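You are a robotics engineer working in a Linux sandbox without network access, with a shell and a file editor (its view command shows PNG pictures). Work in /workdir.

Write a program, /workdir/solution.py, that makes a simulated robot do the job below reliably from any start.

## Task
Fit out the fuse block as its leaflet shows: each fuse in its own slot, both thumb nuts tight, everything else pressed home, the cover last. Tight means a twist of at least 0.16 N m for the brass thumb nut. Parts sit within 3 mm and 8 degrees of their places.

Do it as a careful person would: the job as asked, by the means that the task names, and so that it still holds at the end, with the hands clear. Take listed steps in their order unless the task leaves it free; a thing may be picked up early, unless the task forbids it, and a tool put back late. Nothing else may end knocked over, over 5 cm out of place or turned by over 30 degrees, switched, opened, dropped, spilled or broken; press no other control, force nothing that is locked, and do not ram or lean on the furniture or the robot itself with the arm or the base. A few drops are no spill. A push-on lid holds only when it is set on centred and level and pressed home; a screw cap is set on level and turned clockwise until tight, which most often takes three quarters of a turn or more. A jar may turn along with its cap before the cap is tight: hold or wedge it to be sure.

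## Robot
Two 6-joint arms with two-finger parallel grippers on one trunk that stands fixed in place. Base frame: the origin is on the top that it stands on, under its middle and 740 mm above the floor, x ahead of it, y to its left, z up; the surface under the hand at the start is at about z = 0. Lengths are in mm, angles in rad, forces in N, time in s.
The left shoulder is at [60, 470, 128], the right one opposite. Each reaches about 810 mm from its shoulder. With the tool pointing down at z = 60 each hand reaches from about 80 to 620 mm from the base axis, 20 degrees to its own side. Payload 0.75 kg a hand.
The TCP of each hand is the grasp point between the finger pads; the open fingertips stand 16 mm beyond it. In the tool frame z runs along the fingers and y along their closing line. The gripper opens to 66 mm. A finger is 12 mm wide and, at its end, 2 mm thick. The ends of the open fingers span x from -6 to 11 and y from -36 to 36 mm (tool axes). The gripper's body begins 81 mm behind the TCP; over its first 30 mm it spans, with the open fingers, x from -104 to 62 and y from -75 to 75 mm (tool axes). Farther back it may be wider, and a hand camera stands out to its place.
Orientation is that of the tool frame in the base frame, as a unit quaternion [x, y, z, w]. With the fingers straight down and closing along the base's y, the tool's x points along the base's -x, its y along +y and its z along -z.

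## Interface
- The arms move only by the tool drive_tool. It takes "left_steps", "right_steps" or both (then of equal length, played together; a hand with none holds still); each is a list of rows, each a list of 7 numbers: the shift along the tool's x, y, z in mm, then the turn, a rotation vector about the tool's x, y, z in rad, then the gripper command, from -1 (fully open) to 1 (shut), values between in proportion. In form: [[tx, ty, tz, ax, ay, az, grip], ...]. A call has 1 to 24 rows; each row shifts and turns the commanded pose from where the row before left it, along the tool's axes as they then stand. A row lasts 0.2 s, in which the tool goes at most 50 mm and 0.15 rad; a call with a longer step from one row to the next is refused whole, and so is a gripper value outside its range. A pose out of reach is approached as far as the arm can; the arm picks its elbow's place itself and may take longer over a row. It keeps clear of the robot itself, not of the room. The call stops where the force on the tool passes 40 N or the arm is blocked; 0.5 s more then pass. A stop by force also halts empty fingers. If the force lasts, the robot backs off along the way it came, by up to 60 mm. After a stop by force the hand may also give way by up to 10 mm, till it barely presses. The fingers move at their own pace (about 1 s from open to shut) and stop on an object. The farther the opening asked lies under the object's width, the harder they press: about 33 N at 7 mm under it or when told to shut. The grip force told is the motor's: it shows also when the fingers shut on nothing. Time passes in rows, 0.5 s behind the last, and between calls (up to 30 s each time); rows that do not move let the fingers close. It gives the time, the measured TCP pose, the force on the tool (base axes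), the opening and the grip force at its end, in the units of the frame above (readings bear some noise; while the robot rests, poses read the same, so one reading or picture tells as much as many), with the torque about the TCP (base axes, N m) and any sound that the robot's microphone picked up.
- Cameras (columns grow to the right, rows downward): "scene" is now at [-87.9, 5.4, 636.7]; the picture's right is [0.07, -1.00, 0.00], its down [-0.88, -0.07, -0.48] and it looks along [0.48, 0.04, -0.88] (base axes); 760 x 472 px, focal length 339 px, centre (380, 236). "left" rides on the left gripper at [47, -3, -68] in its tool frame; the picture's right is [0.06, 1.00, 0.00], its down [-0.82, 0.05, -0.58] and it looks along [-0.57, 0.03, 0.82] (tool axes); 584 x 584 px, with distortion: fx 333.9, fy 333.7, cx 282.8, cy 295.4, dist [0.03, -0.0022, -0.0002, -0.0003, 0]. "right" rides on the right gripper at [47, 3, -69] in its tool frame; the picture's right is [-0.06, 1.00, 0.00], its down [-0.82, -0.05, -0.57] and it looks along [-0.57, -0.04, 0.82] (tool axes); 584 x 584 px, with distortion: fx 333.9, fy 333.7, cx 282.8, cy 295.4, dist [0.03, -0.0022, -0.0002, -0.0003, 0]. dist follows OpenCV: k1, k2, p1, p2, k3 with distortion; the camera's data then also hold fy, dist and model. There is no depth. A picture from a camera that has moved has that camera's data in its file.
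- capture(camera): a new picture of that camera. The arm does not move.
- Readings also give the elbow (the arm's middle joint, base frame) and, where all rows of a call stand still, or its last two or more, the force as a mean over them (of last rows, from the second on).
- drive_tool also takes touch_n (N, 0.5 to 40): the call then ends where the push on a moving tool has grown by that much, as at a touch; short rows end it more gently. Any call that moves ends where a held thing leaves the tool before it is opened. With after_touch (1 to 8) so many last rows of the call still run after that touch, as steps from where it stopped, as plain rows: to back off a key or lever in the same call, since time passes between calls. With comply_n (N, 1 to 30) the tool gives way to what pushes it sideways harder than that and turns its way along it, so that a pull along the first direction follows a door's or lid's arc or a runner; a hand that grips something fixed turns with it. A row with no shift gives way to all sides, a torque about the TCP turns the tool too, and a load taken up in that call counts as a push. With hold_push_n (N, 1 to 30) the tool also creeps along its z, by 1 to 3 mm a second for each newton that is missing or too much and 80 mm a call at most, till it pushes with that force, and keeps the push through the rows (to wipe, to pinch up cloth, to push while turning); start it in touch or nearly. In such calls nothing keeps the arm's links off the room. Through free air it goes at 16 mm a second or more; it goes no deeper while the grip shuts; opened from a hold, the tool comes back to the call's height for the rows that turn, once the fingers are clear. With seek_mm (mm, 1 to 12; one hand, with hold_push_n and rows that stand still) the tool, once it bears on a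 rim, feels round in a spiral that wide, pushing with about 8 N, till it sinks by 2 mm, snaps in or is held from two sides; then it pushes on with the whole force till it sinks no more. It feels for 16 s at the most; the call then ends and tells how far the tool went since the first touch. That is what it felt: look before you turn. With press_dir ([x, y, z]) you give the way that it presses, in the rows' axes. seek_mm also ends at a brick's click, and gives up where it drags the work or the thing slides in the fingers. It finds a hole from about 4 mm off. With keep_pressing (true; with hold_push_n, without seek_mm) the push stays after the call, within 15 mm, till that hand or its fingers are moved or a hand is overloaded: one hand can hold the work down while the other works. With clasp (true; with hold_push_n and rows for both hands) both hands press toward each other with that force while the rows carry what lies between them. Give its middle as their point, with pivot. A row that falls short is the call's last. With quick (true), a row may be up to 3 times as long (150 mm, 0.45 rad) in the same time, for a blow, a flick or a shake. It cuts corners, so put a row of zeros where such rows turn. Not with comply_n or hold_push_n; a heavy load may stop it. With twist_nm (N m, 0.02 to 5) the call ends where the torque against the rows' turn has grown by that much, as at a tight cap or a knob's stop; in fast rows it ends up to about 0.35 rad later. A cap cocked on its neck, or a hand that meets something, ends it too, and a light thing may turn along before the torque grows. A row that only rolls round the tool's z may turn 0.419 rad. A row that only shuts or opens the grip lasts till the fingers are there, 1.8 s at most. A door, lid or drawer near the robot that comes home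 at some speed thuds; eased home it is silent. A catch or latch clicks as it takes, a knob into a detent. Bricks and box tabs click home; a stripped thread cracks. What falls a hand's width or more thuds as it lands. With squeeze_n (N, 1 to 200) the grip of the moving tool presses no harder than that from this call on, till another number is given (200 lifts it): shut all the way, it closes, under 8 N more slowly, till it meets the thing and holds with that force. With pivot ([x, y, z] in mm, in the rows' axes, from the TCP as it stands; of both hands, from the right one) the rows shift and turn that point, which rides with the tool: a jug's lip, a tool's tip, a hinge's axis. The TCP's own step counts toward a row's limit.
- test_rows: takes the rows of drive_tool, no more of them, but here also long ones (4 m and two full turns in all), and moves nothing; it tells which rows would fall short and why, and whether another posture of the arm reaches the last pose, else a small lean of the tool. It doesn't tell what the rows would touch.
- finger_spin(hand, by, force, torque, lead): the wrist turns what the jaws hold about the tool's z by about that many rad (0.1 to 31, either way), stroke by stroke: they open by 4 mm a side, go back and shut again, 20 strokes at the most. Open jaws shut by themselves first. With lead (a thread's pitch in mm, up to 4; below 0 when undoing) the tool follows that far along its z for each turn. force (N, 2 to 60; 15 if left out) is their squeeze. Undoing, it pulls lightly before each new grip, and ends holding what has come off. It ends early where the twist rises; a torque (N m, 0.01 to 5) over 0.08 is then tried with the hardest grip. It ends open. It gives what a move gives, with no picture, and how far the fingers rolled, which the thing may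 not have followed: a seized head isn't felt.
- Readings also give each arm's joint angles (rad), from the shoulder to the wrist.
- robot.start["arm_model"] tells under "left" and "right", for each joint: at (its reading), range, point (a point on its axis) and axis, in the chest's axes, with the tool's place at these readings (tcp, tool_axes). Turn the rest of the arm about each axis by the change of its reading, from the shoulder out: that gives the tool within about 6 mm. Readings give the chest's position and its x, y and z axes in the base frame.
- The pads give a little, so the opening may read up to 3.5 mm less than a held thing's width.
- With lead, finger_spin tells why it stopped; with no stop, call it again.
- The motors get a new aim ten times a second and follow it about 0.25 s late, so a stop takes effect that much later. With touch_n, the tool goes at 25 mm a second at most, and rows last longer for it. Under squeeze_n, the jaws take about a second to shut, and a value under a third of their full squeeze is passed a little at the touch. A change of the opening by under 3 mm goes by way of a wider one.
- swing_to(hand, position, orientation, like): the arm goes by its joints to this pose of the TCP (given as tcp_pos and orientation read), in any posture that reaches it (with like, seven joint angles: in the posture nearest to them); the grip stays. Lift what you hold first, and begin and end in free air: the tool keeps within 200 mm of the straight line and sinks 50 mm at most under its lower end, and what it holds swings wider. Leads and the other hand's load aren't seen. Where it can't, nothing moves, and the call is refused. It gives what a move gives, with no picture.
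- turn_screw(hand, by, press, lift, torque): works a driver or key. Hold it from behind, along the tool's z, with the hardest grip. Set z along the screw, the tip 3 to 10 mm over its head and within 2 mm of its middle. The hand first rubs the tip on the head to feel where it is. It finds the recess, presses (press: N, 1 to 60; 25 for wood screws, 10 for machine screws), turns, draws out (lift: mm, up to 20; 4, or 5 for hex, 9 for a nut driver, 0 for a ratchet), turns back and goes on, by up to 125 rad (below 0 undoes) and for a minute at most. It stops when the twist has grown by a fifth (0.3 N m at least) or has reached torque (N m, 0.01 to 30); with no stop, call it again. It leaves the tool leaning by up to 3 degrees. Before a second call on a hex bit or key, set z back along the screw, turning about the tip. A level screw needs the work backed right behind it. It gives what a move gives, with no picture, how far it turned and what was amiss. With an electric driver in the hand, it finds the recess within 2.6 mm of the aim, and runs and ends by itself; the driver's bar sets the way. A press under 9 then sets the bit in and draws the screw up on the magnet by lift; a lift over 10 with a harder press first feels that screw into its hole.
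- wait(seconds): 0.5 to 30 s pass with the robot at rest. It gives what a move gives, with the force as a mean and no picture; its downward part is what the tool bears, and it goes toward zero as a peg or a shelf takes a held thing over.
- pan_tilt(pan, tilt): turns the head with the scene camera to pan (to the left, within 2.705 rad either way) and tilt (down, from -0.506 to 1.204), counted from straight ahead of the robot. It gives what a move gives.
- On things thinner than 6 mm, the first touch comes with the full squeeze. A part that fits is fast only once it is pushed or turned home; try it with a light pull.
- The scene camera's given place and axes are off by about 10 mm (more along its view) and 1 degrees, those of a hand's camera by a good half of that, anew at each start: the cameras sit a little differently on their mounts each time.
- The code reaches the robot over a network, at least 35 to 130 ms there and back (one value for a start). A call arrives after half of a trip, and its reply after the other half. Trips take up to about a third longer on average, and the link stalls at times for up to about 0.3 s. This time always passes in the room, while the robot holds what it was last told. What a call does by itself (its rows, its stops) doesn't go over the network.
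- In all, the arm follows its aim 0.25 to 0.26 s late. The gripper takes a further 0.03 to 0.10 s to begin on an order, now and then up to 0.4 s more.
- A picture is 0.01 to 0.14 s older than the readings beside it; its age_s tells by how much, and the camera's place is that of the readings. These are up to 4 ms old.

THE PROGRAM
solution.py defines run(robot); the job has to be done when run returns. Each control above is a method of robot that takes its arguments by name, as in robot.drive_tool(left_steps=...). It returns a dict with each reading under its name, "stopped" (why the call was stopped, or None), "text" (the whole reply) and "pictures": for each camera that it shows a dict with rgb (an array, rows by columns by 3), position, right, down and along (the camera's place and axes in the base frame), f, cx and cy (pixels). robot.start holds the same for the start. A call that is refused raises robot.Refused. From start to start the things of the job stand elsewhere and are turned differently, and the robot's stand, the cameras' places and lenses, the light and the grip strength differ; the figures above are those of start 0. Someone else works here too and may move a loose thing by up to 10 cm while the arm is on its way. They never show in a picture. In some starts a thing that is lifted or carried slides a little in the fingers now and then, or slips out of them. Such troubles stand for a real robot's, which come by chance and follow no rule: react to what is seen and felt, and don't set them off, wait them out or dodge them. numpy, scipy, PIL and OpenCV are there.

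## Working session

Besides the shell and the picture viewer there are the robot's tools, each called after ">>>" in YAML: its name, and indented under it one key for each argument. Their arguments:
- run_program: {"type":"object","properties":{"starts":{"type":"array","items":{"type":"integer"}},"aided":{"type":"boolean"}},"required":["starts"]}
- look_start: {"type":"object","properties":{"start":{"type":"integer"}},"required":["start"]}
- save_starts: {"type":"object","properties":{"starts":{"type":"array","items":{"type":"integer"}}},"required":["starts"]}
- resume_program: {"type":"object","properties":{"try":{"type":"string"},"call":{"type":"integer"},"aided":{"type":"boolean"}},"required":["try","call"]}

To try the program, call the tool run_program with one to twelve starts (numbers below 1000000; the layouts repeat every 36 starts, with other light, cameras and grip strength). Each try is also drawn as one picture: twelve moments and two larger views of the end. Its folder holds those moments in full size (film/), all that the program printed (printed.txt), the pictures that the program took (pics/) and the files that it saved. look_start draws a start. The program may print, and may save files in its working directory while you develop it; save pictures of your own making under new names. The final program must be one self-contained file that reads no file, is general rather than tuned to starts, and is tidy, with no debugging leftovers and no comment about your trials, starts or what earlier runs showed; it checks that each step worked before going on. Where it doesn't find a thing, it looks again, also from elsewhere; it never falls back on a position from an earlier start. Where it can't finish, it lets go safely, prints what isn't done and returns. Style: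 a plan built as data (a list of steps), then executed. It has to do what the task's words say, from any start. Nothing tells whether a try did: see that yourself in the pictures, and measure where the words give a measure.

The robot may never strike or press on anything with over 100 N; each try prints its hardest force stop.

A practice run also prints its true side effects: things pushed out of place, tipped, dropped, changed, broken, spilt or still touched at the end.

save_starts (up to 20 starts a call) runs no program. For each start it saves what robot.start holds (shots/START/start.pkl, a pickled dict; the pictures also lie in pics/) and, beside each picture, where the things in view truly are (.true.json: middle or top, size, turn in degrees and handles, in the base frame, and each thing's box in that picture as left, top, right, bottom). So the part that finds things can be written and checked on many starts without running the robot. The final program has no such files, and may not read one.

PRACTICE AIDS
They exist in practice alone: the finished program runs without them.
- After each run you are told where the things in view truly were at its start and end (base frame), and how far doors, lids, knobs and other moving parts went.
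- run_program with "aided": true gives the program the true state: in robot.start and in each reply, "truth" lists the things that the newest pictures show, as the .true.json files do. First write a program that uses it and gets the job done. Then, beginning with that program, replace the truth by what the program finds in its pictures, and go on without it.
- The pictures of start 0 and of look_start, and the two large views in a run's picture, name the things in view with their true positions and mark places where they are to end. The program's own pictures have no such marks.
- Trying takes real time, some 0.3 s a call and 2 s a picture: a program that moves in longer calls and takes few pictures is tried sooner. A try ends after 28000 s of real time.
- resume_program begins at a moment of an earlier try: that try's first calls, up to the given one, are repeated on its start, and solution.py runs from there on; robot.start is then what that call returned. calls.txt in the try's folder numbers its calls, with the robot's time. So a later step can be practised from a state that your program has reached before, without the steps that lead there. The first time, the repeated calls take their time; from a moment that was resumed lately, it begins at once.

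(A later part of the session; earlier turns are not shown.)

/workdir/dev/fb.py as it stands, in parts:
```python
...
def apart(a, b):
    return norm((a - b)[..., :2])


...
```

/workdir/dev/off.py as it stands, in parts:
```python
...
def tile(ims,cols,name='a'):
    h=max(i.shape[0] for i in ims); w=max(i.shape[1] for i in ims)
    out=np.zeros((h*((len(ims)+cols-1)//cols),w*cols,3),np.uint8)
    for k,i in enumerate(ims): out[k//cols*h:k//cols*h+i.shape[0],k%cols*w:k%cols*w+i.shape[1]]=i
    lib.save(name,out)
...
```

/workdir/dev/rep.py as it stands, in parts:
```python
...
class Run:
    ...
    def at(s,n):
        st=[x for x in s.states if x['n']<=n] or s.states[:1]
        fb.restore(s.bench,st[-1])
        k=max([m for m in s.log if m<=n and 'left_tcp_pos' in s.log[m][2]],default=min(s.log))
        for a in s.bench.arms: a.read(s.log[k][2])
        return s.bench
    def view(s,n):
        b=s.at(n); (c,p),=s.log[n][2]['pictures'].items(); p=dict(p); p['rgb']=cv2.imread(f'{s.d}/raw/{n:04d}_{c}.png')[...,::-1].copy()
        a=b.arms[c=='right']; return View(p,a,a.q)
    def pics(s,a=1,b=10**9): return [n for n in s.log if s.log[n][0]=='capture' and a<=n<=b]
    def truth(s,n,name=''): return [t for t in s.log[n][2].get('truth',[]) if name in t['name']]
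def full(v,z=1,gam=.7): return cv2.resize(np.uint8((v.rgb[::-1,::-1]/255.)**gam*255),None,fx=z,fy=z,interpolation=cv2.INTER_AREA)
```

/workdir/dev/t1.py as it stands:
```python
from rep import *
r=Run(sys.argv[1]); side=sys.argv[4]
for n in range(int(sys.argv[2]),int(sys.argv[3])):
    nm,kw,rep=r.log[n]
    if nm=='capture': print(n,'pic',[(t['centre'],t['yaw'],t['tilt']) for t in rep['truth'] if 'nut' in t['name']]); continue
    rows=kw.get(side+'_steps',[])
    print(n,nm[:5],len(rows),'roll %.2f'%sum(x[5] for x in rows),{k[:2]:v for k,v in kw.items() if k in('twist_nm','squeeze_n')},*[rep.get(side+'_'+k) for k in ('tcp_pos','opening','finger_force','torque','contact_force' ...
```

>>> run_program:
  starts: [218,219,234,235,236,239,240,241,244,245]
  aided: true

```text
start 218: the program ran to its end; ended at 2424 s after 1145 calls; force stops 0; side effects: none; picture: runs/036_start218/film.png
truly, at the start (base frame, mm): main fuse strip middle [433.0, -153.0, 7.0], turned -108.0 degrees; orange fuse middle [142.0, 75.0, 3.0], turned -34.0 degrees; red fuse middle [372.0, 406.0, 3.0], turned 93.0 degrees; blue fuse middle [91.0, 204.0, 3.0], turned -8.0 degrees; yellow fuse middle [169.0, -107.0, 3.0], turned 136.0 degrees; white fuse middle [216.0, 390.0, 3.0], turned -128.0 degrees; green fuse middle [138.0, 32.0, 3.0], turned 83.0 degrees; black relay middle [427.0, 115.0, 18.0], turned -147.0 degrees; black relay middle [369.0, 94.0, 18.0], turned 165.0 degrees; silver flasher can middle [142.0, 316.0, 22.0], turned -125.0 degrees; brass thumb nut middle [373.0, -236.0, 7.0], turned 17.0 degrees; brass thumb nut middle [310.0, -238.0, 7.0], turned -90.0 degrees; red stud boot middle [279.0, -199.0, 7.0], turned -59.0 degrees; clear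 cover middle [445.0, -381.0, 48.0], turned -158.0 degrees; fuse rest middle [320.0, 255.0, 7.0], turned -90.0 degrees; leaflet middle [587.0, -31.0, 133.0], turned -90.0 degrees
truly, at the end (base frame, mm): main fuse strip middle [294.0, -119.0, 50.0], turned -90.0 degrees; black relay middle [317.0, -20.0, 48.0], turned -90.0 degrees; black relay middle [317.0, 24.0, 48.0], turned -180.0 degrees; silver flasher can middle [317.0, -66.0, 52.0], turned -88.0 degrees; brass thumb nut middle [323.0, -118.0, 51.0], turned 156.0 degrees; red stud boot middle [323.0, -118.0, 66.0], turned -106.0 degrees; brass thumb nut middle [267.0, -118.0, 51.0], turned 149.0 degrees; red stud boot middle [267.0, -118.0, 66.0], turned -86.0 degrees; clear cover middle [295.0, -45.0, 62.0], turned -90.0 degrees; fuse rest middle [320.0, 255.0, 7.0], turned -90.0 degrees
Setback: the fingers stand 4.5 mm apart on the green fuse.
Setback: the left arm stopped in row 8 (left hand): the held thing left the tool.
Setback: the left arm stopped in row 16 (left hand): the held thing left the tool.
Setback: the right arm stopped in row 21 (right hand): the held thing left the tool.
The block is fitted out.

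start 219: the program ran to its end; ended at 1913 s after 1004 calls; force stops 0; side effects: none; picture: runs/036_start219/film.png
truly, at the start (base frame, mm): main fuse strip middle [22.0, -231.0, 7.0], turned -70.0 degrees; orange fuse middle [336.0, 250.0, 3.0], turned 133.0 degrees; blue fuse middle [199.0, 543.0, 3.0], turned 167.0 degrees; yellow fuse middle [353.0, 354.0, 3.0], turned 108.0 degrees; white fuse middle [274.0, 529.0, 3.0], turned 164.0 degrees; green fuse middle [114.0, 263.0, 3.0], turned 112.0 degrees; black relay middle [382.0, 432.0, 18.0], turned -107.0 degrees; black relay middle [357.0, 145.0, 18.0], turned -166.0 degrees; silver flasher can middle [116.0, 180.0, 22.0], turned 104.0 degrees; brass thumb nut middle [157.0, -250.0, 7.0], turned -95.0 degrees; red stud boot middle [98.0, -149.0, 7.0], turned 39.0 degrees; brass thumb nut middle [327.0, -38.0, 7.0], turned 75.0 degrees; red stud boot middle [73.0, -91.0, 7.0], turned -140.0 degrees; clear cover middle [310.0, -302.0, 48.0], turned -111.0 degrees; fuse rest middle [220.0, 355.0, 7.0], turned -90.0 degrees
truly, at the end (base frame, mm): main fuse strip middle [194.0, -18.0, 50.0], turned 88.0 degrees; orange fuse middle [171.0, 85.0, 43.0], turned -90.0 degrees; red fuse middle [171.0, 131.0, 43.0], turned -90.0 degrees; blue fuse middle [171.0, 39.0, 43.0], turned -90.0 degrees; yellow fuse middle [171.0, 108.0, 43.0], turned -90.0 degrees; white fuse middle [171.0, 16.0, 43.0], turned -90.0 degrees; green fuse middle [171.0, 62.0, 43.0], turned -90.0 degrees; black relay middle [217.0, 124.0, 48.0], turned -90.0 degrees; black relay middle [217.0, 80.0, 48.0], turned -90.0 degrees; silver flasher can middle [217.0, 34.0, 52.0], turned 89.0 degrees; brass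 thumb nut middle [167.0, -18.0, 51.0], turned -12.0 degrees; red stud boot middle [223.0, -18.0, 66.0], turned -114.0 degrees; brass thumb nut middle [223.0, -18.0, 51.0], turned -39.0 degrees; red stud boot middle [167.0, -18.0, 66.0], turned 106.0 degrees; clear cover middle [195.0, 55.0, 62.0], turned -90.0 degrees; fuse rest middle [220.0, 355.0, 7.0], turned -90.0 degrees
The block is fitted out.

start 234: the program ran to its end; ended at 2028 s after 1133 calls; force stops 0; side effects: none; picture: runs/036_start234/film.png
truly, at the start (base frame, mm): main fuse strip middle [276.0, -378.0, 7.0], turned 167.0 degrees; red fuse middle [189.0, 105.0, 3.0], turned 120.0 degrees; blue fuse middle [418.0, 21.0, 3.0], turned -27.0 degrees; white fuse middle [448.0, 300.0, 3.0], turned -31.0 degrees; green fuse middle [435.0, 106.0, 3.0], turned -33.0 degrees; black relay middle [178.0, 283.0, 18.0], turned -149.0 degrees; black relay middle [406.0, 172.0, 18.0], turned 62.0 degrees; silver flasher can middle [428.0, 363.0, 22.0], turned 72.0 degrees; brass thumb nut middle [464.0, 22.0, 7.0], turned -25.0 degrees; red stud boot middle [184.0, 8.0, 7.0], turned -79.0 degrees; brass thumb nut middle [161.0, -53.0, 7.0], turned 52.0 degrees; red stud boot middle [206.0, -201.0, 7.0], turned 20.0 degrees; clear cover middle [494.0, -186.0, 48.0], turned 176.0 degrees; fuse rest middle [320.0, 355.0, 7.0], turned -90.0 degrees; leaflet middle [609.0, 207.0, 133.0], turned -87.0 degrees
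truly, at the end (base frame, mm): main fuse strip middle [294.0, -19.0, 50.0], turned -90.0 degrees; orange fuse middle [271.0, 85.0, 43.0], turned -90.0 degrees; red fuse middle [271.0, 131.0, 43.0], turned -90.0 degrees; blue fuse middle [271.0, 39.0, 43.0], turned -90.0 degrees; yellow fuse middle [271.0, 108.0, 43.0], turned -90.0 degrees; white fuse middle [271.0, 16.0, 43.0], turned -90.0 degrees; green fuse middle [271.0, 62.0, 43.0], turned -90.0 degrees; black relay middle [317.0, 80.0, 49.0], turned -180.0 degrees; black relay middle [317.0, 124.0, 49.0], turned -1.0 degrees; silver flasher can middle [317.0, 34.0, 52.0], turned -92.0 degrees; brass thumb nut middle [323.0, -18.0, 51.0], turned 13.0 degrees; red stud boot middle [323.0, -18.0, 66.0], turned -97.0 degrees; brass thumb nut middle [267.0, -18.0, 51.0], turned 29.0 degrees; red stud boot middle [267.0, -18.0, 66.0], turned -96.0 degrees; clear cover middle [295.0, 55.0, 62.0], turned -90.0 degrees; fuse rest middle [320.0, 355.0, 7.0], turned -90.0 degrees
Setback: the thumb nut is not where it was seen.
The block is fitted out.

start 235: the program ran to its end; ended at 1815 s after 990 calls; force stops 0; side effects: none; picture: runs/036_start235/film.png
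truly, at the start (base frame, mm): main fuse strip middle [56.0, -119.0, 7.0], turned 175.0 degrees; orange fuse middle [460.0, 52.0, 3.0], turned -3.0 degrees; red fuse middle [429.0, 249.0, 3.0], turned 174.0 degrees; blue fuse middle [386.0, -4.0, 3.0], turned 128.0 degrees; yellow fuse middle [406.0, 121.0, 3.0], turned -8.0 degrees; green fuse middle [183.0, 329.0, 3.0], turned 137.0 degrees; black relay middle [304.0, 462.0, 18.0], turned 71.0 degrees; silver flasher can middle [439.0, -15.0, 22.0], turned 112.0 degrees; brass thumb nut middle [210.0, 10.0, 7.0], turned 164.0 degrees; red stud boot middle [301.0, -189.0, 7.0], turned 90.0 degrees; brass thumb nut middle [417.0, -290.0, 7.0], turned 17.0 degrees; clear cover middle [399.0, -428.0, 48.0], turned -38.0 degrees; fuse rest middle [320.0, 305.0, 7.0], turned -90.0 degrees; leaflet middle [612.0, 53.0, 133.0], turned -94.0 degrees
truly, at the end (base frame, mm): main fuse strip middle [294.0, -69.0, 50.0], turned -90.0 degrees; orange fuse middle [271.0, 35.0, 43.0], turned -90.0 degrees; red fuse middle [271.0, 81.0, 43.0], turned -90.0 degrees; blue fuse middle [271.0, -11.0, 43.0], turned -90.0 degrees; yellow fuse middle [271.0, 58.0, 43.0], turned -90.0 degrees; white fuse middle [271.0, -34.0, 43.0], turned -90.0 degrees; green fuse middle [271.0, 12.0, 43.0], turned -90.0 degrees; black relay middle [317.0, 29.0, 48.0], turned 89.0 degrees; black relay middle [317.0, 74.0, 48.0], turned -90.0 degrees; silver flasher can middle [318.0, -15.0, 53.0], turned 90.0 degrees; brass thumb nut middle [267.0, -68.0, 51.0], turned 159.0 degrees; red stud boot middle [323.0, -68.0, 66.0], turned -142.0 degrees; red stud boot middle [267.0, -68.0, 66.0], turned 17.0 degrees; clear cover middle [295.0, 5.0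, 62.0], turned 90.0 degrees; fuse rest middle [320.0, 305.0, 7.0], turned -90.0 degrees
The block is fitted out.

start 236: the program ran to its end; ended at 1999 s after 1024 calls; force stops 0; side effects: none; picture: runs/036_start236/film.png
truly, at the start (base frame, mm): main fuse strip middle [418.0, -192.0, 7.0], turned 82.0 degrees; orange fuse middle [468.0, 237.0, 3.0], turned 17.0 degrees; red fuse middle [428.0, 185.0, 3.0], turned 13.0 degrees; blue fuse middle [315.0, 452.0, 3.0], turned -90.0 degrees; white fuse middle [211.0, 146.0, 3.0], turned -133.0 degrees; green fuse middle [400.0, 104.0, 3.0], turned -122.0 degrees; black relay middle [390.0, 43.0, 18.0], turned -61.0 degrees; black relay middle [446.0, 18.0, 18.0], turned 135.0 degrees; silver flasher can middle [184.0, 272.0, 22.0], turned -108.0 degrees; brass thumb nut middle [489.0, -52.0, 7.0], turned -18.0 degrees; red stud boot middle [181.0, -82.0, 7.0], turned -25.0 degrees; brass thumb nut middle [428.0, -100.0, 7.0], turned 97.0 degrees; red stud boot middle [369.0, -241.0, 7.0], turned -177.0 degrees; clear cover middle [530.0, -340.0, 48.0], turned 58.0 degrees; fuse rest middle [320.0, 255.0, 7.0], turned -90.0 degrees; leaflet middle [634.0, 35.0, 133.0], turned -90.0 degrees
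truly, at the end (base frame, mm): main fuse strip middle [294.0, -119.0, 50.0], turned -90.0 degrees; orange fuse middle [271.0, -15.0, 43.0], turned -90.0 degrees; red fuse middle [271.0, 31.0, 43.0], turned -90.0 degrees; blue fuse middle [271.0, -61.0, 43.0], turned -90.0 degrees; yellow fuse middle [271.0, 8.0, 43.0], turned -90.0 degrees; green fuse middle [271.0, -38.0, 43.0], turned -90.0 degrees; black relay middle [317.0, -20.0, 48.0], turned -179.0 degrees; black relay middle [317.0, 24.0, 48.0], turned -179.0 degrees; silver flasher can middle [317.0, -66.0, 52.0], turned 89.0 degrees; brass thumb nut middle [323.0, -118.0, 51.0], turned -68.0 degrees; red stud boot middle [267.0, -118.0, 66.0], turned 35.0 degrees; brass thumb nut middle [267.0, -118.0, 51.0], turned 174.0 degrees; red stud boot middle [323.0, -118.0, 66.0], turned 38.0 degrees; clear cover middle [295.0, -45.0, 62.0], turned 90.0 degrees; fuse rest middle [320.0, 255.0, 7.0], turned -90.0 degrees
The block is fitted out.

start 239: the program ran to its end; ended at 2152 s after 1098 calls; force stops 0; side effects: none; picture: runs/036_start239/film.png
truly, at the start (base frame, mm): main fuse strip middle [118.0, -194.0, 7.0], turned 171.0 degrees; orange fuse middle [109.0, 71.0, 3.0], turned -51.0 degrees; red fuse middle [420.0, 200.0, 3.0], turned 154.0 degrees; blue fuse middle [483.0, 241.0, 3.0], turned 93.0 degrees; white fuse middle [410.0, 516.0, 3.0], turned -50.0 degrees; green fuse middle [421.0, 83.0, 3.0], turned 32.0 degrees; black relay middle [435.0, 278.0, 18.0], turned 54.0 degrees; black relay middle [340.0, 207.0, 18.0], turned 32.0 degrees; silver flasher can middle [177.0, 143.0, 22.0], turned 46.0 degrees; brass thumb nut middle [155.0, 40.0, 7.0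], turned -131.0 degrees; red stud boot middle [475.0, -175.0, 7.0], turned 150.0 degrees; brass thumb nut middle [304.0, -250.0, 7.0], turned -118.0 degrees; red stud boot middle [322.0, -116.0, 7.0], turned 135.0 degrees; clear cover middle [627.0, -242.0, 48.0], turned -103.0 degrees; fuse rest middle [320.0, 355.0, 7.0], turned -90.0 degrees; leaflet middle [624.0, 171.0, 133.0], turned -90.0 degrees
truly, at the end (base frame, mm): main fuse strip middle [294.0, -18.0, 50.0], turned -90.0 degrees; green fuse middle [271.0, 62.0, 43.0], turned -90.0 degrees; black relay middle [317.0, 124.0, 49.0], turned 0.0 degrees; black relay middle [317.0, 80.0, 48.0], turned 0.0 degrees; silver flasher can middle [317.0, 34.0, 53.0], turned -92.0 degrees; brass thumb nut middle [267.0, -18.0, 51.0], turned -128.0 degrees; red stud boot middle [323.0, -18.0, 66.0], turned 24.0 degrees; brass thumb nut middle [323.0, -18.0, 51.0], turned 8.0 degrees; clear cover middle [295.0, 55.0, 62.0], turned -90.0 degrees; fuse rest middle [320.0, 355.0, 7.0], turned -90.0 degrees; leaflet middle [625.0, 171.0, 133.0], turned -90.0 degrees
Setback: the fingers stand 0.0 mm apart on the blue fuse.
Setback: the fingers stand 20.9 mm apart on the blue fuse.
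Setback: the fingers stand 21.2 mm apart on the blue fuse.
Setback: the right hand does not settle where it is sent.
The block is fitted out.

start 240: the program ran to its end; ended at 1984 s after 1070 calls; force stops 0; side effects: none; picture: runs/036_start240/film.png
truly, at the start (base frame, mm): main fuse strip middle [132.0, -231.0, 7.0], turned 45.0 degrees; orange fuse middle [297.0, 371.0, 3.0], turned 85.0 degrees; red fuse middle [168.0, -9.0, 7.0], turned -3.0 degrees; blue fuse middle [385.0, 246.0, 3.0], turned -136.0 degrees; yellow fuse middle [388.0, 10.0, 3.0], turned 147.0 degrees; white fuse middle [386.0, -119.0, 3.0], turned -6.0 degrees; green fuse middle [412.0, 118.0, 3.0], turned -39.0 degrees; black relay middle [12.0, 148.0, 18.0], turned 144.0 degrees; black relay middle [136.0, 85.0, 18.0], turned -33.0 degrees; silver flasher can middle [413.0, 185.0, 22.0], turned 33.0 degrees; brass thumb nut middle [199.0, -405.0, 7.0], turned 154.0 degrees; red stud boot middle [358.0, -250.0, 7.0], turned -145.0 degrees; brass thumb nut middle [424.0, -162.0, 7.0], turned 111.0 degrees; red stud boot middle [176.0, -319.0, 7.0], turned -42.0 degrees; clear cover middle [369.0, -404.0, 48.0], turned 137.0 degrees; fuse rest middle [270.0, 205.0, 7.0], turned -90.0 degrees
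truly, at the end (base frame, mm): main fuse strip middle [244.0, -169.0, 50.0], turned -90.0 degrees; black relay middle [267.0, -26.0, 48.0], turned 0.0 degrees; black relay middle [267.0, -70.0, 48.0], turned 90.0 degrees; silver flasher can middle [267.0, -116.0, 52.0], turned -88.0 degrees; brass thumb nut middle [217.0, -168.0, 51.0], turned 111.0 degrees; red stud boot middle [273.0, -168.0, 66.0], turned -48.0 degrees; brass thumb nut middle [273.0, -168.0, 51.0], turned -66.0 degrees; red stud boot middle [217.0, -168.0, 66.0], turned -73.0 degrees; clear cover middle [245.0, -95.0, 62.0], turned -90.0 degrees; fuse rest middle [270.0, 205.0, 7.0], turned -90.0 degrees
The block is fitted out.

start 241: the program ran to its end; ended at 1961 s after 1068 calls; force stops 0; side effects: none; picture: runs/036_start241/film.png
truly, at the start (base frame, mm): main fuse strip middle [340.0, -412.0, 7.0], turned -78.0 degrees; orange fuse middle [423.0, 45.0, 3.0], turned 95.0 degrees; red fuse middle [333.0, 112.0, 3.0], turned -15.0 degrees; blue fuse middle [86.0, 49.0, 3.0], turned -160.0 degrees; yellow fuse middle [438.0, 206.0, 3.0], turned -38.0 degrees; white fuse middle [333.0, -207.0, 3.0], turned 114.0 degrees; green fuse middle [183.0, -66.0, 3.0], turned 58.0 degrees; black relay middle [438.0, -29.0, 18.0], turned -5.0 degrees; black relay middle [208.0, 6.0, 18.0], turned -82.0 degrees; silver flasher can middle [417.0, 107.0, 22.0], turned -64.0 degrees; brass thumb nut middle [287.0, -232.0, 7.0], turned 124.0 degrees; red stud boot middle [410.0, -190.0, 7.0], turned 100.0 degrees; brass thumb nut middle [462.0, -249.0, 7.0], turned -3.0 degrees; red stud boot middle [279.0, -482.0, 7.0], turned -128.0 degrees; clear cover middle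 [50.0, -188.0, 48.0], turned -58.0 degrees; fuse rest middle [320.0, 255.0, 7.0], turned -90.0 degrees
truly, at the end (base frame, mm): main fuse strip middle [294.0, -119.0, 50.0], turned 90.0 degrees; orange fuse middle [271.0, -15.0, 43.0], turned -90.0 degrees; red fuse middle [271.0, 31.0, 43.0], turned -90.0 degrees; blue fuse middle [271.0, -61.0, 43.0], turned -90.0 degrees; yellow fuse middle [271.0, 8.0, 43.0], turned -90.0 degrees; white fuse middle [271.0, -84.0, 43.0], turned -90.0 degrees; green fuse middle [271.0, -38.0, 43.0], turned -90.0 degrees; black relay middle [317.0, -21.0, 49.0], turned 0.0 degrees; black relay middle [317.0, 24.0, 48.0], turned -89.0 degrees; silver flasher can middle [318.0, -65.0, 53.0], turned 89.0 degrees; brass thumb nut middle [267.0, -118.0, 51.0], turned 51.0 degrees; red stud boot middle [267.0, -118.0, 66.0], turned -64.0 degrees; brass thumb nut middle [323.0, -118.0, 51.0], turned -103.0 degrees; red stud boot middle [323.0, -118.0, 66.0], turned 60.0 degrees; clear cover middle [295.0, -45.0, 62.0], turned -90.0 degrees; fuse rest middle [320.0, 255.0, 7.0], turned -90.0 degrees
Setback: the right hand does not settle where it is sent.
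The block is fitted out.

start 244: the program ran to its end; ended at 1655 s after 838 calls; force stops 1, the hardest at 43 N; side effects: none; picture: runs/036_start244/film.png
truly, at the start (base frame, mm): main fuse strip middle [81.0, -254.0, 7.0], turned 169.0 degrees; red fuse middle [342.0, 539.0, 3.0], turned -72.0 degrees; blue fuse middle [122.0, 149.0, 3.0], turned 20.0 degrees; yellow fuse middle [117.0, 249.0, 3.0], turned 9.0 degrees; white fuse middle [462.0, 387.0, 3.0], turned 164.0 degrees; green fuse middle [187.0, 81.0, 3.0], turned 119.0 degrees; black relay middle [478.0, 502.0, 18.0], turned 70.0 degrees; black relay middle [413.0, 143.0, 18.0], turned -38.0 degrees; silver flasher can middle [416.0, 41.0, 22.0], turned -6.0 degrees; brass thumb nut middle [399.0, -301.0, 7.0], turned -52.0 degrees; red stud boot middle [444.0, -6.0, 7.0], turned -125.0 degrees; brass thumb nut middle [283.0, -212.0, 7.0], turned -47.0 degrees; red stud boot middle [174.0, -32.0, 7.0], turned 146.0 degrees; clear cover middle [421.0, -148.0, 48.0], turned 86.0 degrees; fuse rest middle [320.0, 355.0, 7.0], turned -90.0 degrees; leaflet middle [625.0, 128.0, 133.0], turned -89.0 degrees
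truly, at the end (base frame, mm): main fuse strip middle [295.0, -18.0, 50.0], turned -91.0 degrees; orange fuse middle [201.0, 310.0, 3.0], turned -112.0 degrees; red fuse middle [342.0, 539.0, 3.0], turned -72.0 degrees; blue fuse middle [186.0, 117.0, 10.0], turned -97.0 degrees; yellow fuse middle [117.0, 249.0, 3.0], turned 9.0 degrees; white fuse middle [271.0, 16.0, 43.0], turned -90.0 degrees; green fuse middle [187.0, 81.0, 3.0], turned 131.0 degrees; black relay middle [478.0, 502.0, 18.0], turned 70.0 degrees; black relay middle [413.0, 143.0, 18.0], turned -38.0 degrees; silver flasher can middle [453.0, 135.0, 15.0], turned 121.0 degrees; brass thumb nut middle [323.0, -18.0, 51.0], turned 28.0 degrees; red stud boot middle [323.0, -18.0, 66.0], turned 142.0 degrees; brass thumb nut middle [267.0, -18.0, 51.0], turned 70.0 degrees; red stud boot middle [267.0, -18.0, 66.0], turned 90.0 degrees; clear cover middle [421.0, -148.0, 48.0], turned 86.0 degrees; fuse rest middle [320.0, 355.0, 7.0], turned -90.0 degrees
Setback: the right hand does not settle where it is sent.
Setback: the left arm stopped in row 13 (left hand): the held thing left the tool.
Setback: the left arm stopped in row 12 (left hand): the held thing left the tool.
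Setback: no blue fuse is to be seen.
Stopped: no blue fuse is to be seen. Not fitted: blue fuse at (-24, -16); green fuse at (-24, 7); orange fuse at (-24, 30); yellow fuse at (-24, 53); red fuse at (-24, 76); relay at (22, 69); relay at (22, 25); flasher at (22, -21); cover at (0, 0).

start 245: the program ran to its end; ended at 1806 s after 980 calls; force stops 0; side effects: none; picture: runs/036_start245/film.png
truly, at the start (base frame, mm): main fuse strip middle [190.0, -243.0, 7.0], turned -101.0 degrees; orange fuse middle [496.0, 93.0, 3.0], turned -14.0 degrees; red fuse middle [501.0, 266.0, 3.0], turned -130.0 degrees; blue fuse middle [85.0, 237.0, 3.0], turned 31.0 degrees; yellow fuse middle [239.0, 458.0, 3.0], turned 113.0 degrees; white fuse middle [182.0, -132.0, 3.0], turned 162.0 degrees; green fuse middle [136.0, 237.0, 3.0], turned 134.0 degrees; black relay middle [89.0, 172.0, 18.0], turned -145.0 degrees; black relay middle [424.0, 247.0, 18.0], turned 86.0 degrees; silver flasher can middle [488.0, -55.0, 22.0], turned -91.0 degrees; brass thumb nut middle [186.0, -350.0, 7.0], turned 107.0 degrees; red stud boot middle [425.0, -110.0, 7.0], turned 179.0 degrees; brass thumb nut middle [247.0, -331.0, 7.0], turned -13.0 degrees; red stud boot middle [206.0, -179.0, 7.0], turned -178.0 degrees; clear cover middle [495.0, -346.0, 48.0], turned 129.0 degrees; fuse rest middle [320.0, 255.0, 7.0], turned -90.0 degrees
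truly, at the end (base frame, mm): main fuse strip middle [294.0, -119.0, 50.0], turned 90.0 degrees; orange fuse middle [271.0, -15.0, 43.0], turned -90.0 degrees; red fuse middle [271.0, 31.0, 43.0], turned -90.0 degrees; blue fuse middle [271.0, -61.0, 43.0], turned -90.0 degrees; yellow fuse middle [271.0, 8.0, 43.0], turned -90.0 degrees; white fuse middle [271.0, -84.0, 43.0], turned -90.0 degrees; green fuse middle [271.0, -38.0, 43.0], turned -90.0 degrees; black relay middle [317.0, -20.0, 48.0], turned 180.0 degrees; black relay middle [317.0, 24.0, 49.0], turned -180.0 degrees; silver flasher can middle [318.0, -66.0, 52.0], turned 90.0 degrees; brass thumb nut middle [323.0, -118.0, 51.0], turned -140.0 degrees; red stud boot middle [267.0, -118.0, 66.0], turned 56.0 degrees; brass thumb nut middle [267.0, -118.0, 51.0], turned -65.0 degrees; red stud boot middle [323.0, -118.0, 66.0], turned 69.0 degrees; clear cover middle [295.0, -45.0, 62.0], turned 90.0 degrees; fuse rest middle [320.0, 255.0, 7.0], turned -90.0 degrees
The block is fitted out.
```

```bash
cd /workdir; cp -r src src_036; grep -v -E "admits|stroke" runs/036_start244/out.txt | awk '/===== stud boot/{f=1} f' | cut -c1-170 | head -150
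```

```text
 574  986.7 ===== stud boot at (28, -73) cpu 75 real 1009 MB 302
 574  986.7 look at stud boot [440.  -6.   0.] 0.8148288
 579  995.1 level stud boot [442.7   -6.42  -1.04] 0.629
 579  995.1 lies stud boot [ 1.    1.    0.   -1.   -0.02] [21.49 17.79  5.74  6.55  1.42] [0.73 0.63 0.49 0.5  0.45]
 579  995.1   ident 2 4 true ([444.0, -6.0, 7.0], 0)
 579  995.1 plan stud boot 9 4.157
 579  995.1 pick right [442.58 -12.62  21.52] z [ 0.08  0.01 -1.  ] x [-0.11  0.99 -0.  ] 29 2.787 [0.87 1.01 0.61 0.01 1.48 2.3 ]
 583 1016.3 hover right [-1.12  0.45  0.  ] 0.0 0.562
 585 1020.5 down [-0.74 -1.34 -1.38]
 587 1022.3 shut [ 5.3   2.4  -3.93] 13.5 32.5
 591 1033.6 in hand -0.131 0.409
 591 1033.6    truth red stud boot [ 0.85  1.44 -0.66] 1 140.0
 591 1033.6 block here [-1.42 -0.31 -0.23] [ 0.48 -0.11  0.14]
 591 1033.6 insert right [-0. -0. -1.] 1.367 [ 1.04  0.61  1.09  0.06  1.45 -2.13]
 593 1036.4    over [ 0.59 -0.7  16.8 ] [-0.29 -0.43  0.03] [2.8, 3.5, -1.2] 13.5 
 594 1038.4    6 [-0.38 -0.37  5.16] [-0.33 -0.1   0.14] [0.3, 1.4, 0.4] 13.5 
 595 1039.6    3 [ 0.39 -0.68  3.62] [-0.16  0.11  0.12] [-1.0, -2.3, 1.0] 13.5 
 596 1041.0    0 [ 0.09 -0.55  2.32] [-0.26 -0.24  0.13] [1.2, 2.0, 5.5] 13.5 
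 597 1042.0    press [ 0.01 -0.1   0.98] [-0.63  0.11  0.52] [-1.3, 1.5, 16.9] 13.4 snap
 600 1045.7 ===== stud boot at (-28, -73) cpu 89 real 1099 MB 302
 600 1045.7 look at stud boot [174.18 -33.79   0.  ] 0.7689099
 604 1053.9 level stud boot [173.03 -34.01  -0.22] 0.635
 604 1053.9 lies stud boot [ 1.    1.    0.   -1.   -0.02] [16.25 17.43  0.02  9.19  2.1 ] [0.65 0.64 0.42 0.54 0.46]
 604 1053.9   ident 2 0 true ([174.0, -32.0, 7.0], 0)
 604 1053.9 plan stud boot 14 1.478
 604 1053.9 pick right [175.78 -35.64  21.1 ] z [ 0. -0. -1.] x [-0.86  0.51 -0.  ] 29 0.133 [1.29 0.47 1.61 0.06 1.07 1.8 ]
 607 1062.3 hover right [-0.42 -0.31 -0.  ] 0.0 0.578
 610 1067.5 down [-0.33  0.48  0.89]
 612 1069.5 shut [-0.58 -0.21 -0.03] 14.1 32.9
 615 1074.0 in hand 0.266 0.539
 615 1074.0    truth red stud boot [0.69 3.36 0.07] 1 118.0
 615 1074.0 block here [-0.41 -1.09  0.35] [0.73 0.12 0.16]
 615 1074.0 insert right [ 0. -0. -1.] 1.345 [1.11 0.49 1.23 0.06 1.41 2.12]
 616 1076.2    over [-0.54 -0.46 16.7 ] [0.01 0.29 0.11] [0.6, 0.4, 0.7] 13.6 
 617 1078.2    6 [-0.35 -0.56  5.36] [-0.08 -0.08 -0.12] [-0.3, 0.8, 0.6] 13.6 
 618 1079.4    3 [-0.27 -0.05  3.03] [ 0.09  0.11 -0.11] [0.1, 2.2, 1.7] 13.6 
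 619 1080.6    0 [-0.38 -0.51  2.02] [-0.1   0.16 -0.23] [0.3, -0.2, 5.9] 13.6 
 620 1081.6    press [ 0.17 -0.45  0.73] [0.33 0.11 0.07] [-1.9, -0.4, 15.6] 13.6 snap
 623 1085.3 ===== white fuse at (-24, -39) cpu 95 real 1146 MB 302
 623 1085.3 look at white fuse [458. 386.   0.] 0.84303683
 628 1095.1 level white fuse [471.5  381.25   4.29] 0.494
 628 1095.1 free [471.79 380.93   7.87] [ 0.06  0.99 -0.11] 0.618
 628 1095.1   ident 2 96 true ([462.0, 387.0, 3.0], 90)
 632 1104.9 level white fuse [471.72 381.2    4.77] 0.501
 632 1104.9 free [471.72 381.38   5.37] [-0.03  1.   -0.05] 0.518
 632 1104.9   ident 4 90 true ([462.0, 387.0, 3.0], 90)
 632 1104.9 plan white fuse 40 14.171
 632 1104.9 pick left [460.03 385.    17.5 ] z [ 0.  0. -1.] x [-0.95  0.31 -0.  ] 33 0.119 [ 0.21  0.37  1.81 -0.02  0.97 -0.08]
 635 1122.7 hover left [1.38 0.23 0.  ] 3.207 0.47
 639 1128.4 down [1.32 0.5  1.72]
 642 1131.6 shut [2.08 0.79 2.87] 17.8 33.4
 643 1133.3 put left [315.44  86.76  42.9 ] 0.126
 650 1144.5 level white fuse [317.26  86.4   44.24] 0.498
 650 1144.5 free [317.17  86.73  45.17] [-0.  1. -0.] 0.506
 650 1144.5   ident 1 90 true ([318.0, 98.0, 43.0], 90)
 650 1144.5 plan white fuse 60 10.918
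 650 1144.5 pick left [317.6  113.7   53.94] z [-0.01 -0.71 -0.71] x [-0.01 -0.71  0.71] 33 5.255 [0.7  0.23 2.13 1.22 0.62 1.27]
 654 1160.3 hover left [0.33 0.6  0.  ] 1.144 0.568
 658 1166.6 down [ 0.51 -0.6   0.59]
 660 1168.6 shut [-4.15  0.34  2.18] 18.0 33.0
 662 1173.5 STOP stopped in row 13 (left hand): the held thing left the tool; the commanded pose is now the measured one
 662 1173.5 SETBACK the left arm stopped in row 13 (left hand): the held thing left the tool
 664 1176.3 look at white fuse [299.81  65.64   0.  ] 1
 669 1184.9 level white fuse [312.46  69.74  44.37] 0.587
 669 1184.9 free [312.49  69.6   43.42] [-0.03  1.    0.07] 0.601
 669 1184.9   ident 2 90 true ([320.0, 79.0, 43.0], 90)
 673 1194.8 level white fuse [312.65  69.78  44.1 ] 0.507
 673 1194.8 free [312.56  69.59  43.41] [-0.04  1.    0.04] 0.513
 673 1194.8   ident 4 90 true ([320.0, 79.0, 43.0], 90)
 673 1194.8 plan white fuse 66 10.865
 673 1194.8 pick left [329.28  91.44  53.94] z [-0.43 -0.56 -0.71] x [-0.43 -0.56  0.71] 33 5.202 [0.65 0.51 1.67 0.85 1.17 1.14]
 677 1219.6 hover left [-0.33 -0.7   0.  ] -0.666 0.536
 680 1224.2 down [0.34 0.83 1.34]
 682 1226.3 shut [-3.61 -0.99  3.72] 17.9 32.8
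 685 1233.2 in hand -0.337 0.481
 685 1233.2    truth white fuse [0.74 1.4  0.21] 2 -89.0
 685 1233.2 block here [0.51 0.97 0.53] [ 0.39  0.25 -0.13]
 685 1233.2 insert left [ 0.01 -0.71 -0.71] 5.659 [ 0.96  0.24  1.97  1.06  0.46 -1.46]
 686 1235.3    over [-0.14 -0.16 11.54] [-0.04  0.35  0.02] [-0.2, -0.1, 0.8] 17.9 
 687 1236.9    6 [0.38 0.32 7.17] [ 0.06 -0.07 -0.06] [-0.7, -0.1, 2.0] 17.9 
 688 1242.5    seek [-0.3   1.36 -0.2 ] [ 0.91 -0.05 -0.39] [2.1, -3.8, -0.5] 17.9 snap
 696 1256.8 touch [-0.67 -0.86 -0.74] [-0.7, -0.5, 11.3]
 697 1257.8 pressed [-0.7  -0.4  -1.06] [-0.1, 1.3, 21.5]
 699 1260.4 ===== blue fuse at (-24, -16) cpu 142 real 1380 MB 302
 727 1338.7 look at blue fuse [125.83 146.91   0.  ] 0.73474944
 731 1350.7 level blue fuse [110.92 144.89   2.87] 0.594
 731 1350.7 free [110.98 144.84   3.06] [ 0.02  1.   -0.01] 0.601
 731 1350.7   ident 2 90 true ([122.0, 149.0, 3.0], 90)
 731 1350.7 plan blue fuse 60 14.538
 731 1350.7 pick left [122.47 149.12  17.5 ] z [-0. -0. -1.] x [ 0.94  0.34 -0.  ] 33 0.5 [ 1.38  0.15  2.15 -0.02  0.84 -1.39]
 734 1367.8 hover left [1.53 1.19 0.  ] -0.496 0.554
 736 1371.4 down [ 1.01 -0.42 -0.67]
 738 1373.2 shut [-1.03 -0.13  0.02] 17.8 32.9
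 739 1374.8 put left [315.44  86.76  42.9 ] 0.125
 740 1377.9 STOP stopped in row 12 (left hand): the held thing left the tool; the commanded pose is now the measured one
 740 1377.9 HEARD thud
 740 1377.9 SETBACK the left arm stopped in row 12 (left hand): the held thing left the tool
 742 1380.7 look at blue fuse [288.04 103.35   0.  ] 1
 779 1481.2 look at blue fuse [182.04 113.35   0.  ] 0.32060942
 783 1495.9 level blue fuse [204.87 108.11   4.74] 0.231
 783 1495.9 free [175.02 118.01   8.24] [-1.    0.08 -0.01] 0.394
 783 1495.9   ident 2 None true ([186.0, 117.0, 10.0], 90)
 783 1495.9 look at blue fuse [244.04  43.35  40.  ] 0.24315132
 825 1601.8 look at blue fuse [190. 112.   0.] 0.44162455
 829 1623.4 level blue fuse [177.78 111.91   3.31] 0.236
 829 1623.4 free [174.36 116.52  10.15] [-1.   -0.06 -0.03] 0.452
 829 1623.4   ident 2 91 true ([186.0, 117.0, 10.0], 90)
 833 1634.4 level blue fuse [179.23 109.97   4.72] 0.225
 833 1634.4 free [174.85 116.11   7.93] [-1.   -0.03 -0.01] 0.382
 833 1634.4   ident 4 None true ([186.0, 117.0, 10.0], 90)
 833 1634.4 look at blue fuse [244.13  55.05  40.  ] 0.23716931
 837 1650.0 SETBACK no blue fuse is to be seen
 838 1655.0 END cpu 257 real 1901
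```

View /workdir/runs/036_start244/film.png

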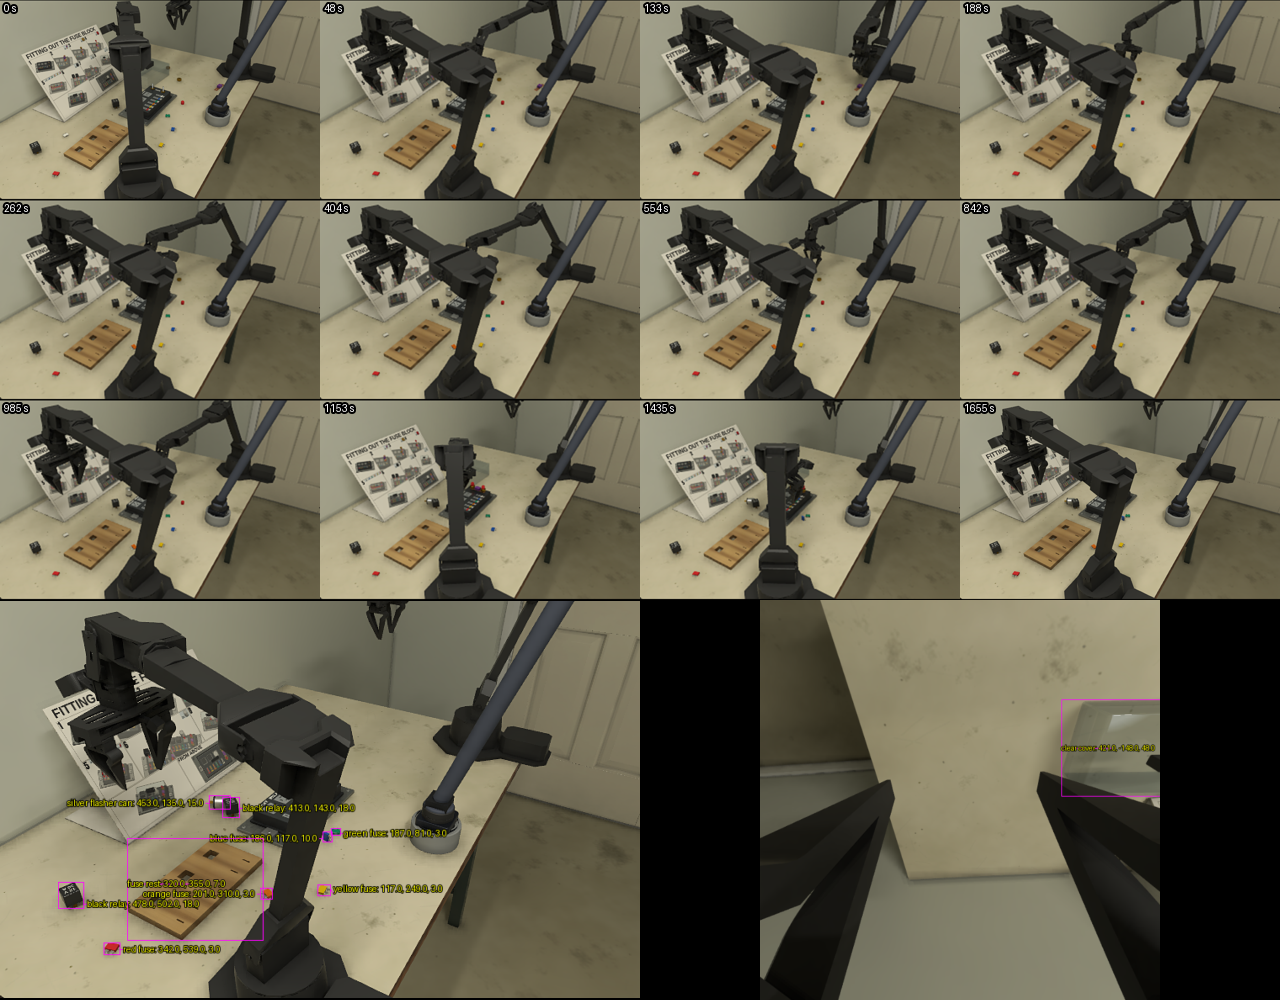

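```bash
cd /workdir/dev; grep -v -E "admits|stroke" ../runs/036_start244/out.txt | grep -E "STOP|SETB|HEARD|fell|out of reach" | cut -c1-170; cat > t7.py <<'E'
from rep import *
R=Run('036_start244')
last=None
for n in sorted(R.log):
    t=R.truth(n,'flasher')
    if t and (t[0]['centre'],t[0]['tilt'])!=last: last=(t[0]['centre'],t[0]['tilt']); print(n,R.log[n][0],R.log[n][2].get('clock'),last)
b=R.at(575); print([(h.kind.name,round(float(h.score),2),h.point) for h in b.hints if apart(h.point,np.array([430,20,0]))<80])
print(R.pics(574,630))
tile([full(R.view(n)) for n in (577,579,583,591,779,783,829,831,833) if n in R.pics()],3)
E
python3 t7.py | head -30; python3 t1.py 036_start244 580 590 right | cut -c1-200
```

```text
 359  648.3 SETBACK the right hand does not settle where it is sent
 360  649.8 STOP stopped in row 5 (right hand): the force on the tool passed its limit at 43 N (the readings are from after the stop); the commande
 662 1173.5 STOP stopped in row 13 (left hand): the held thing left the tool; the commanded pose is now the measured one
 662 1173.5 SETBACK the left arm stopped in row 13 (left hand): the held thing left the tool
 740 1377.9 STOP stopped in row 12 (left hand): the held thing left the tool; the commanded pose is now the measured one
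 740 1377.9 HEARD thud
 740 1377.9 SETBACK the left arm stopped in row 12 (left hand): the held thing left the tool
 837 1650.0 SETBACK no blue fuse is to be seen
0 start 0.0 ([416.0, 41.0, 22.0], 0)
578 drive_tool 995.1 ([453.0, 135.0, 15.0], 91)
[('stud boot', 0.81, array([440.,  -6.,   0.])), ('red fuse', 0.85, array([442.,  -6.,   0.])), ('relay', 0.49, array([418.,  42.,   0.])), ('flasher', 0.64, array([412.,  40.,   0.])), ('relay', 0.24, array([390.18,  16.21,   0.  ])), ('relay', 0.22, array([402.18, -49.79,   0.  ])), ('flasher', 0.23, array([404.18, -51.79,   0.  ]))]
[577, 579, 583, 591, 602, 604, 607, 615, 626, 628, 630]
580 drive 1 roll 0.00 {} [440.2, -9.8, 89.0] 28.9 0.2 [0.01, -0.04, -0.02] [-1.4, -1.8, -1.4] -0.922  
581 drive 24 roll 3.05 {} [418.3, -43.5, 162.8] 28.9 0.2 [-0.01, 0.0, 0.0] [1.3, -0.8, -0.1] 2.142  
582 drive 6 roll 0.16 {} [433.3, -25.0, 61.2] 28.9 0.1 [0.04, 0.03, 0.04] [-3.7, -4.7, 0.2] 2.304  
583 pic [([323.0, -18.0, 51.0], 28.0, 0), ([267.0, -18.0, 51.0], 70.0, 0)]
584 drive 7 roll -0.00 {} [441.4, -15.2, 41.3] 28.9 0.1 [0.04, -0.04, 0.0] [-4.3, -5.4, -1.1] 2.304  
585 drive 6 roll 0.01 {} [442.5, -16.3, 22.3] 28.9 0.0 [0.07, -0.02, -0.01] [-1.0, -3.0, 0.3] 2.302  
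586 drive 1 roll 0.00 {'sq': 200} [441.4, -17.4, 19.6] 13.5 32.9 [0.02, -0.05, -0.05] [-3.7, -3.8, 0.1] 2.304  
587 drive 1 roll 0.00 {} [441.5, -17.3, 19.7] 13.5 32.5 [0.0, -0.03, 0.0] [-4.1, -3.3, 0.5] 2.304  
588 drive 5 roll -0.00 {} [433.6, -27.6, 57.2] 13.5 33.0 [0.02, 0.01, -0.01] [3.3, 3.6, -0.6] 2.304  
589 drive 24 roll -2.90 {} [348.5, -35.8, 211.5] 13.5 32.9 [0.0, -0.04, -0.07] [-0.2, 0.1, 0.0] -0.466  
```

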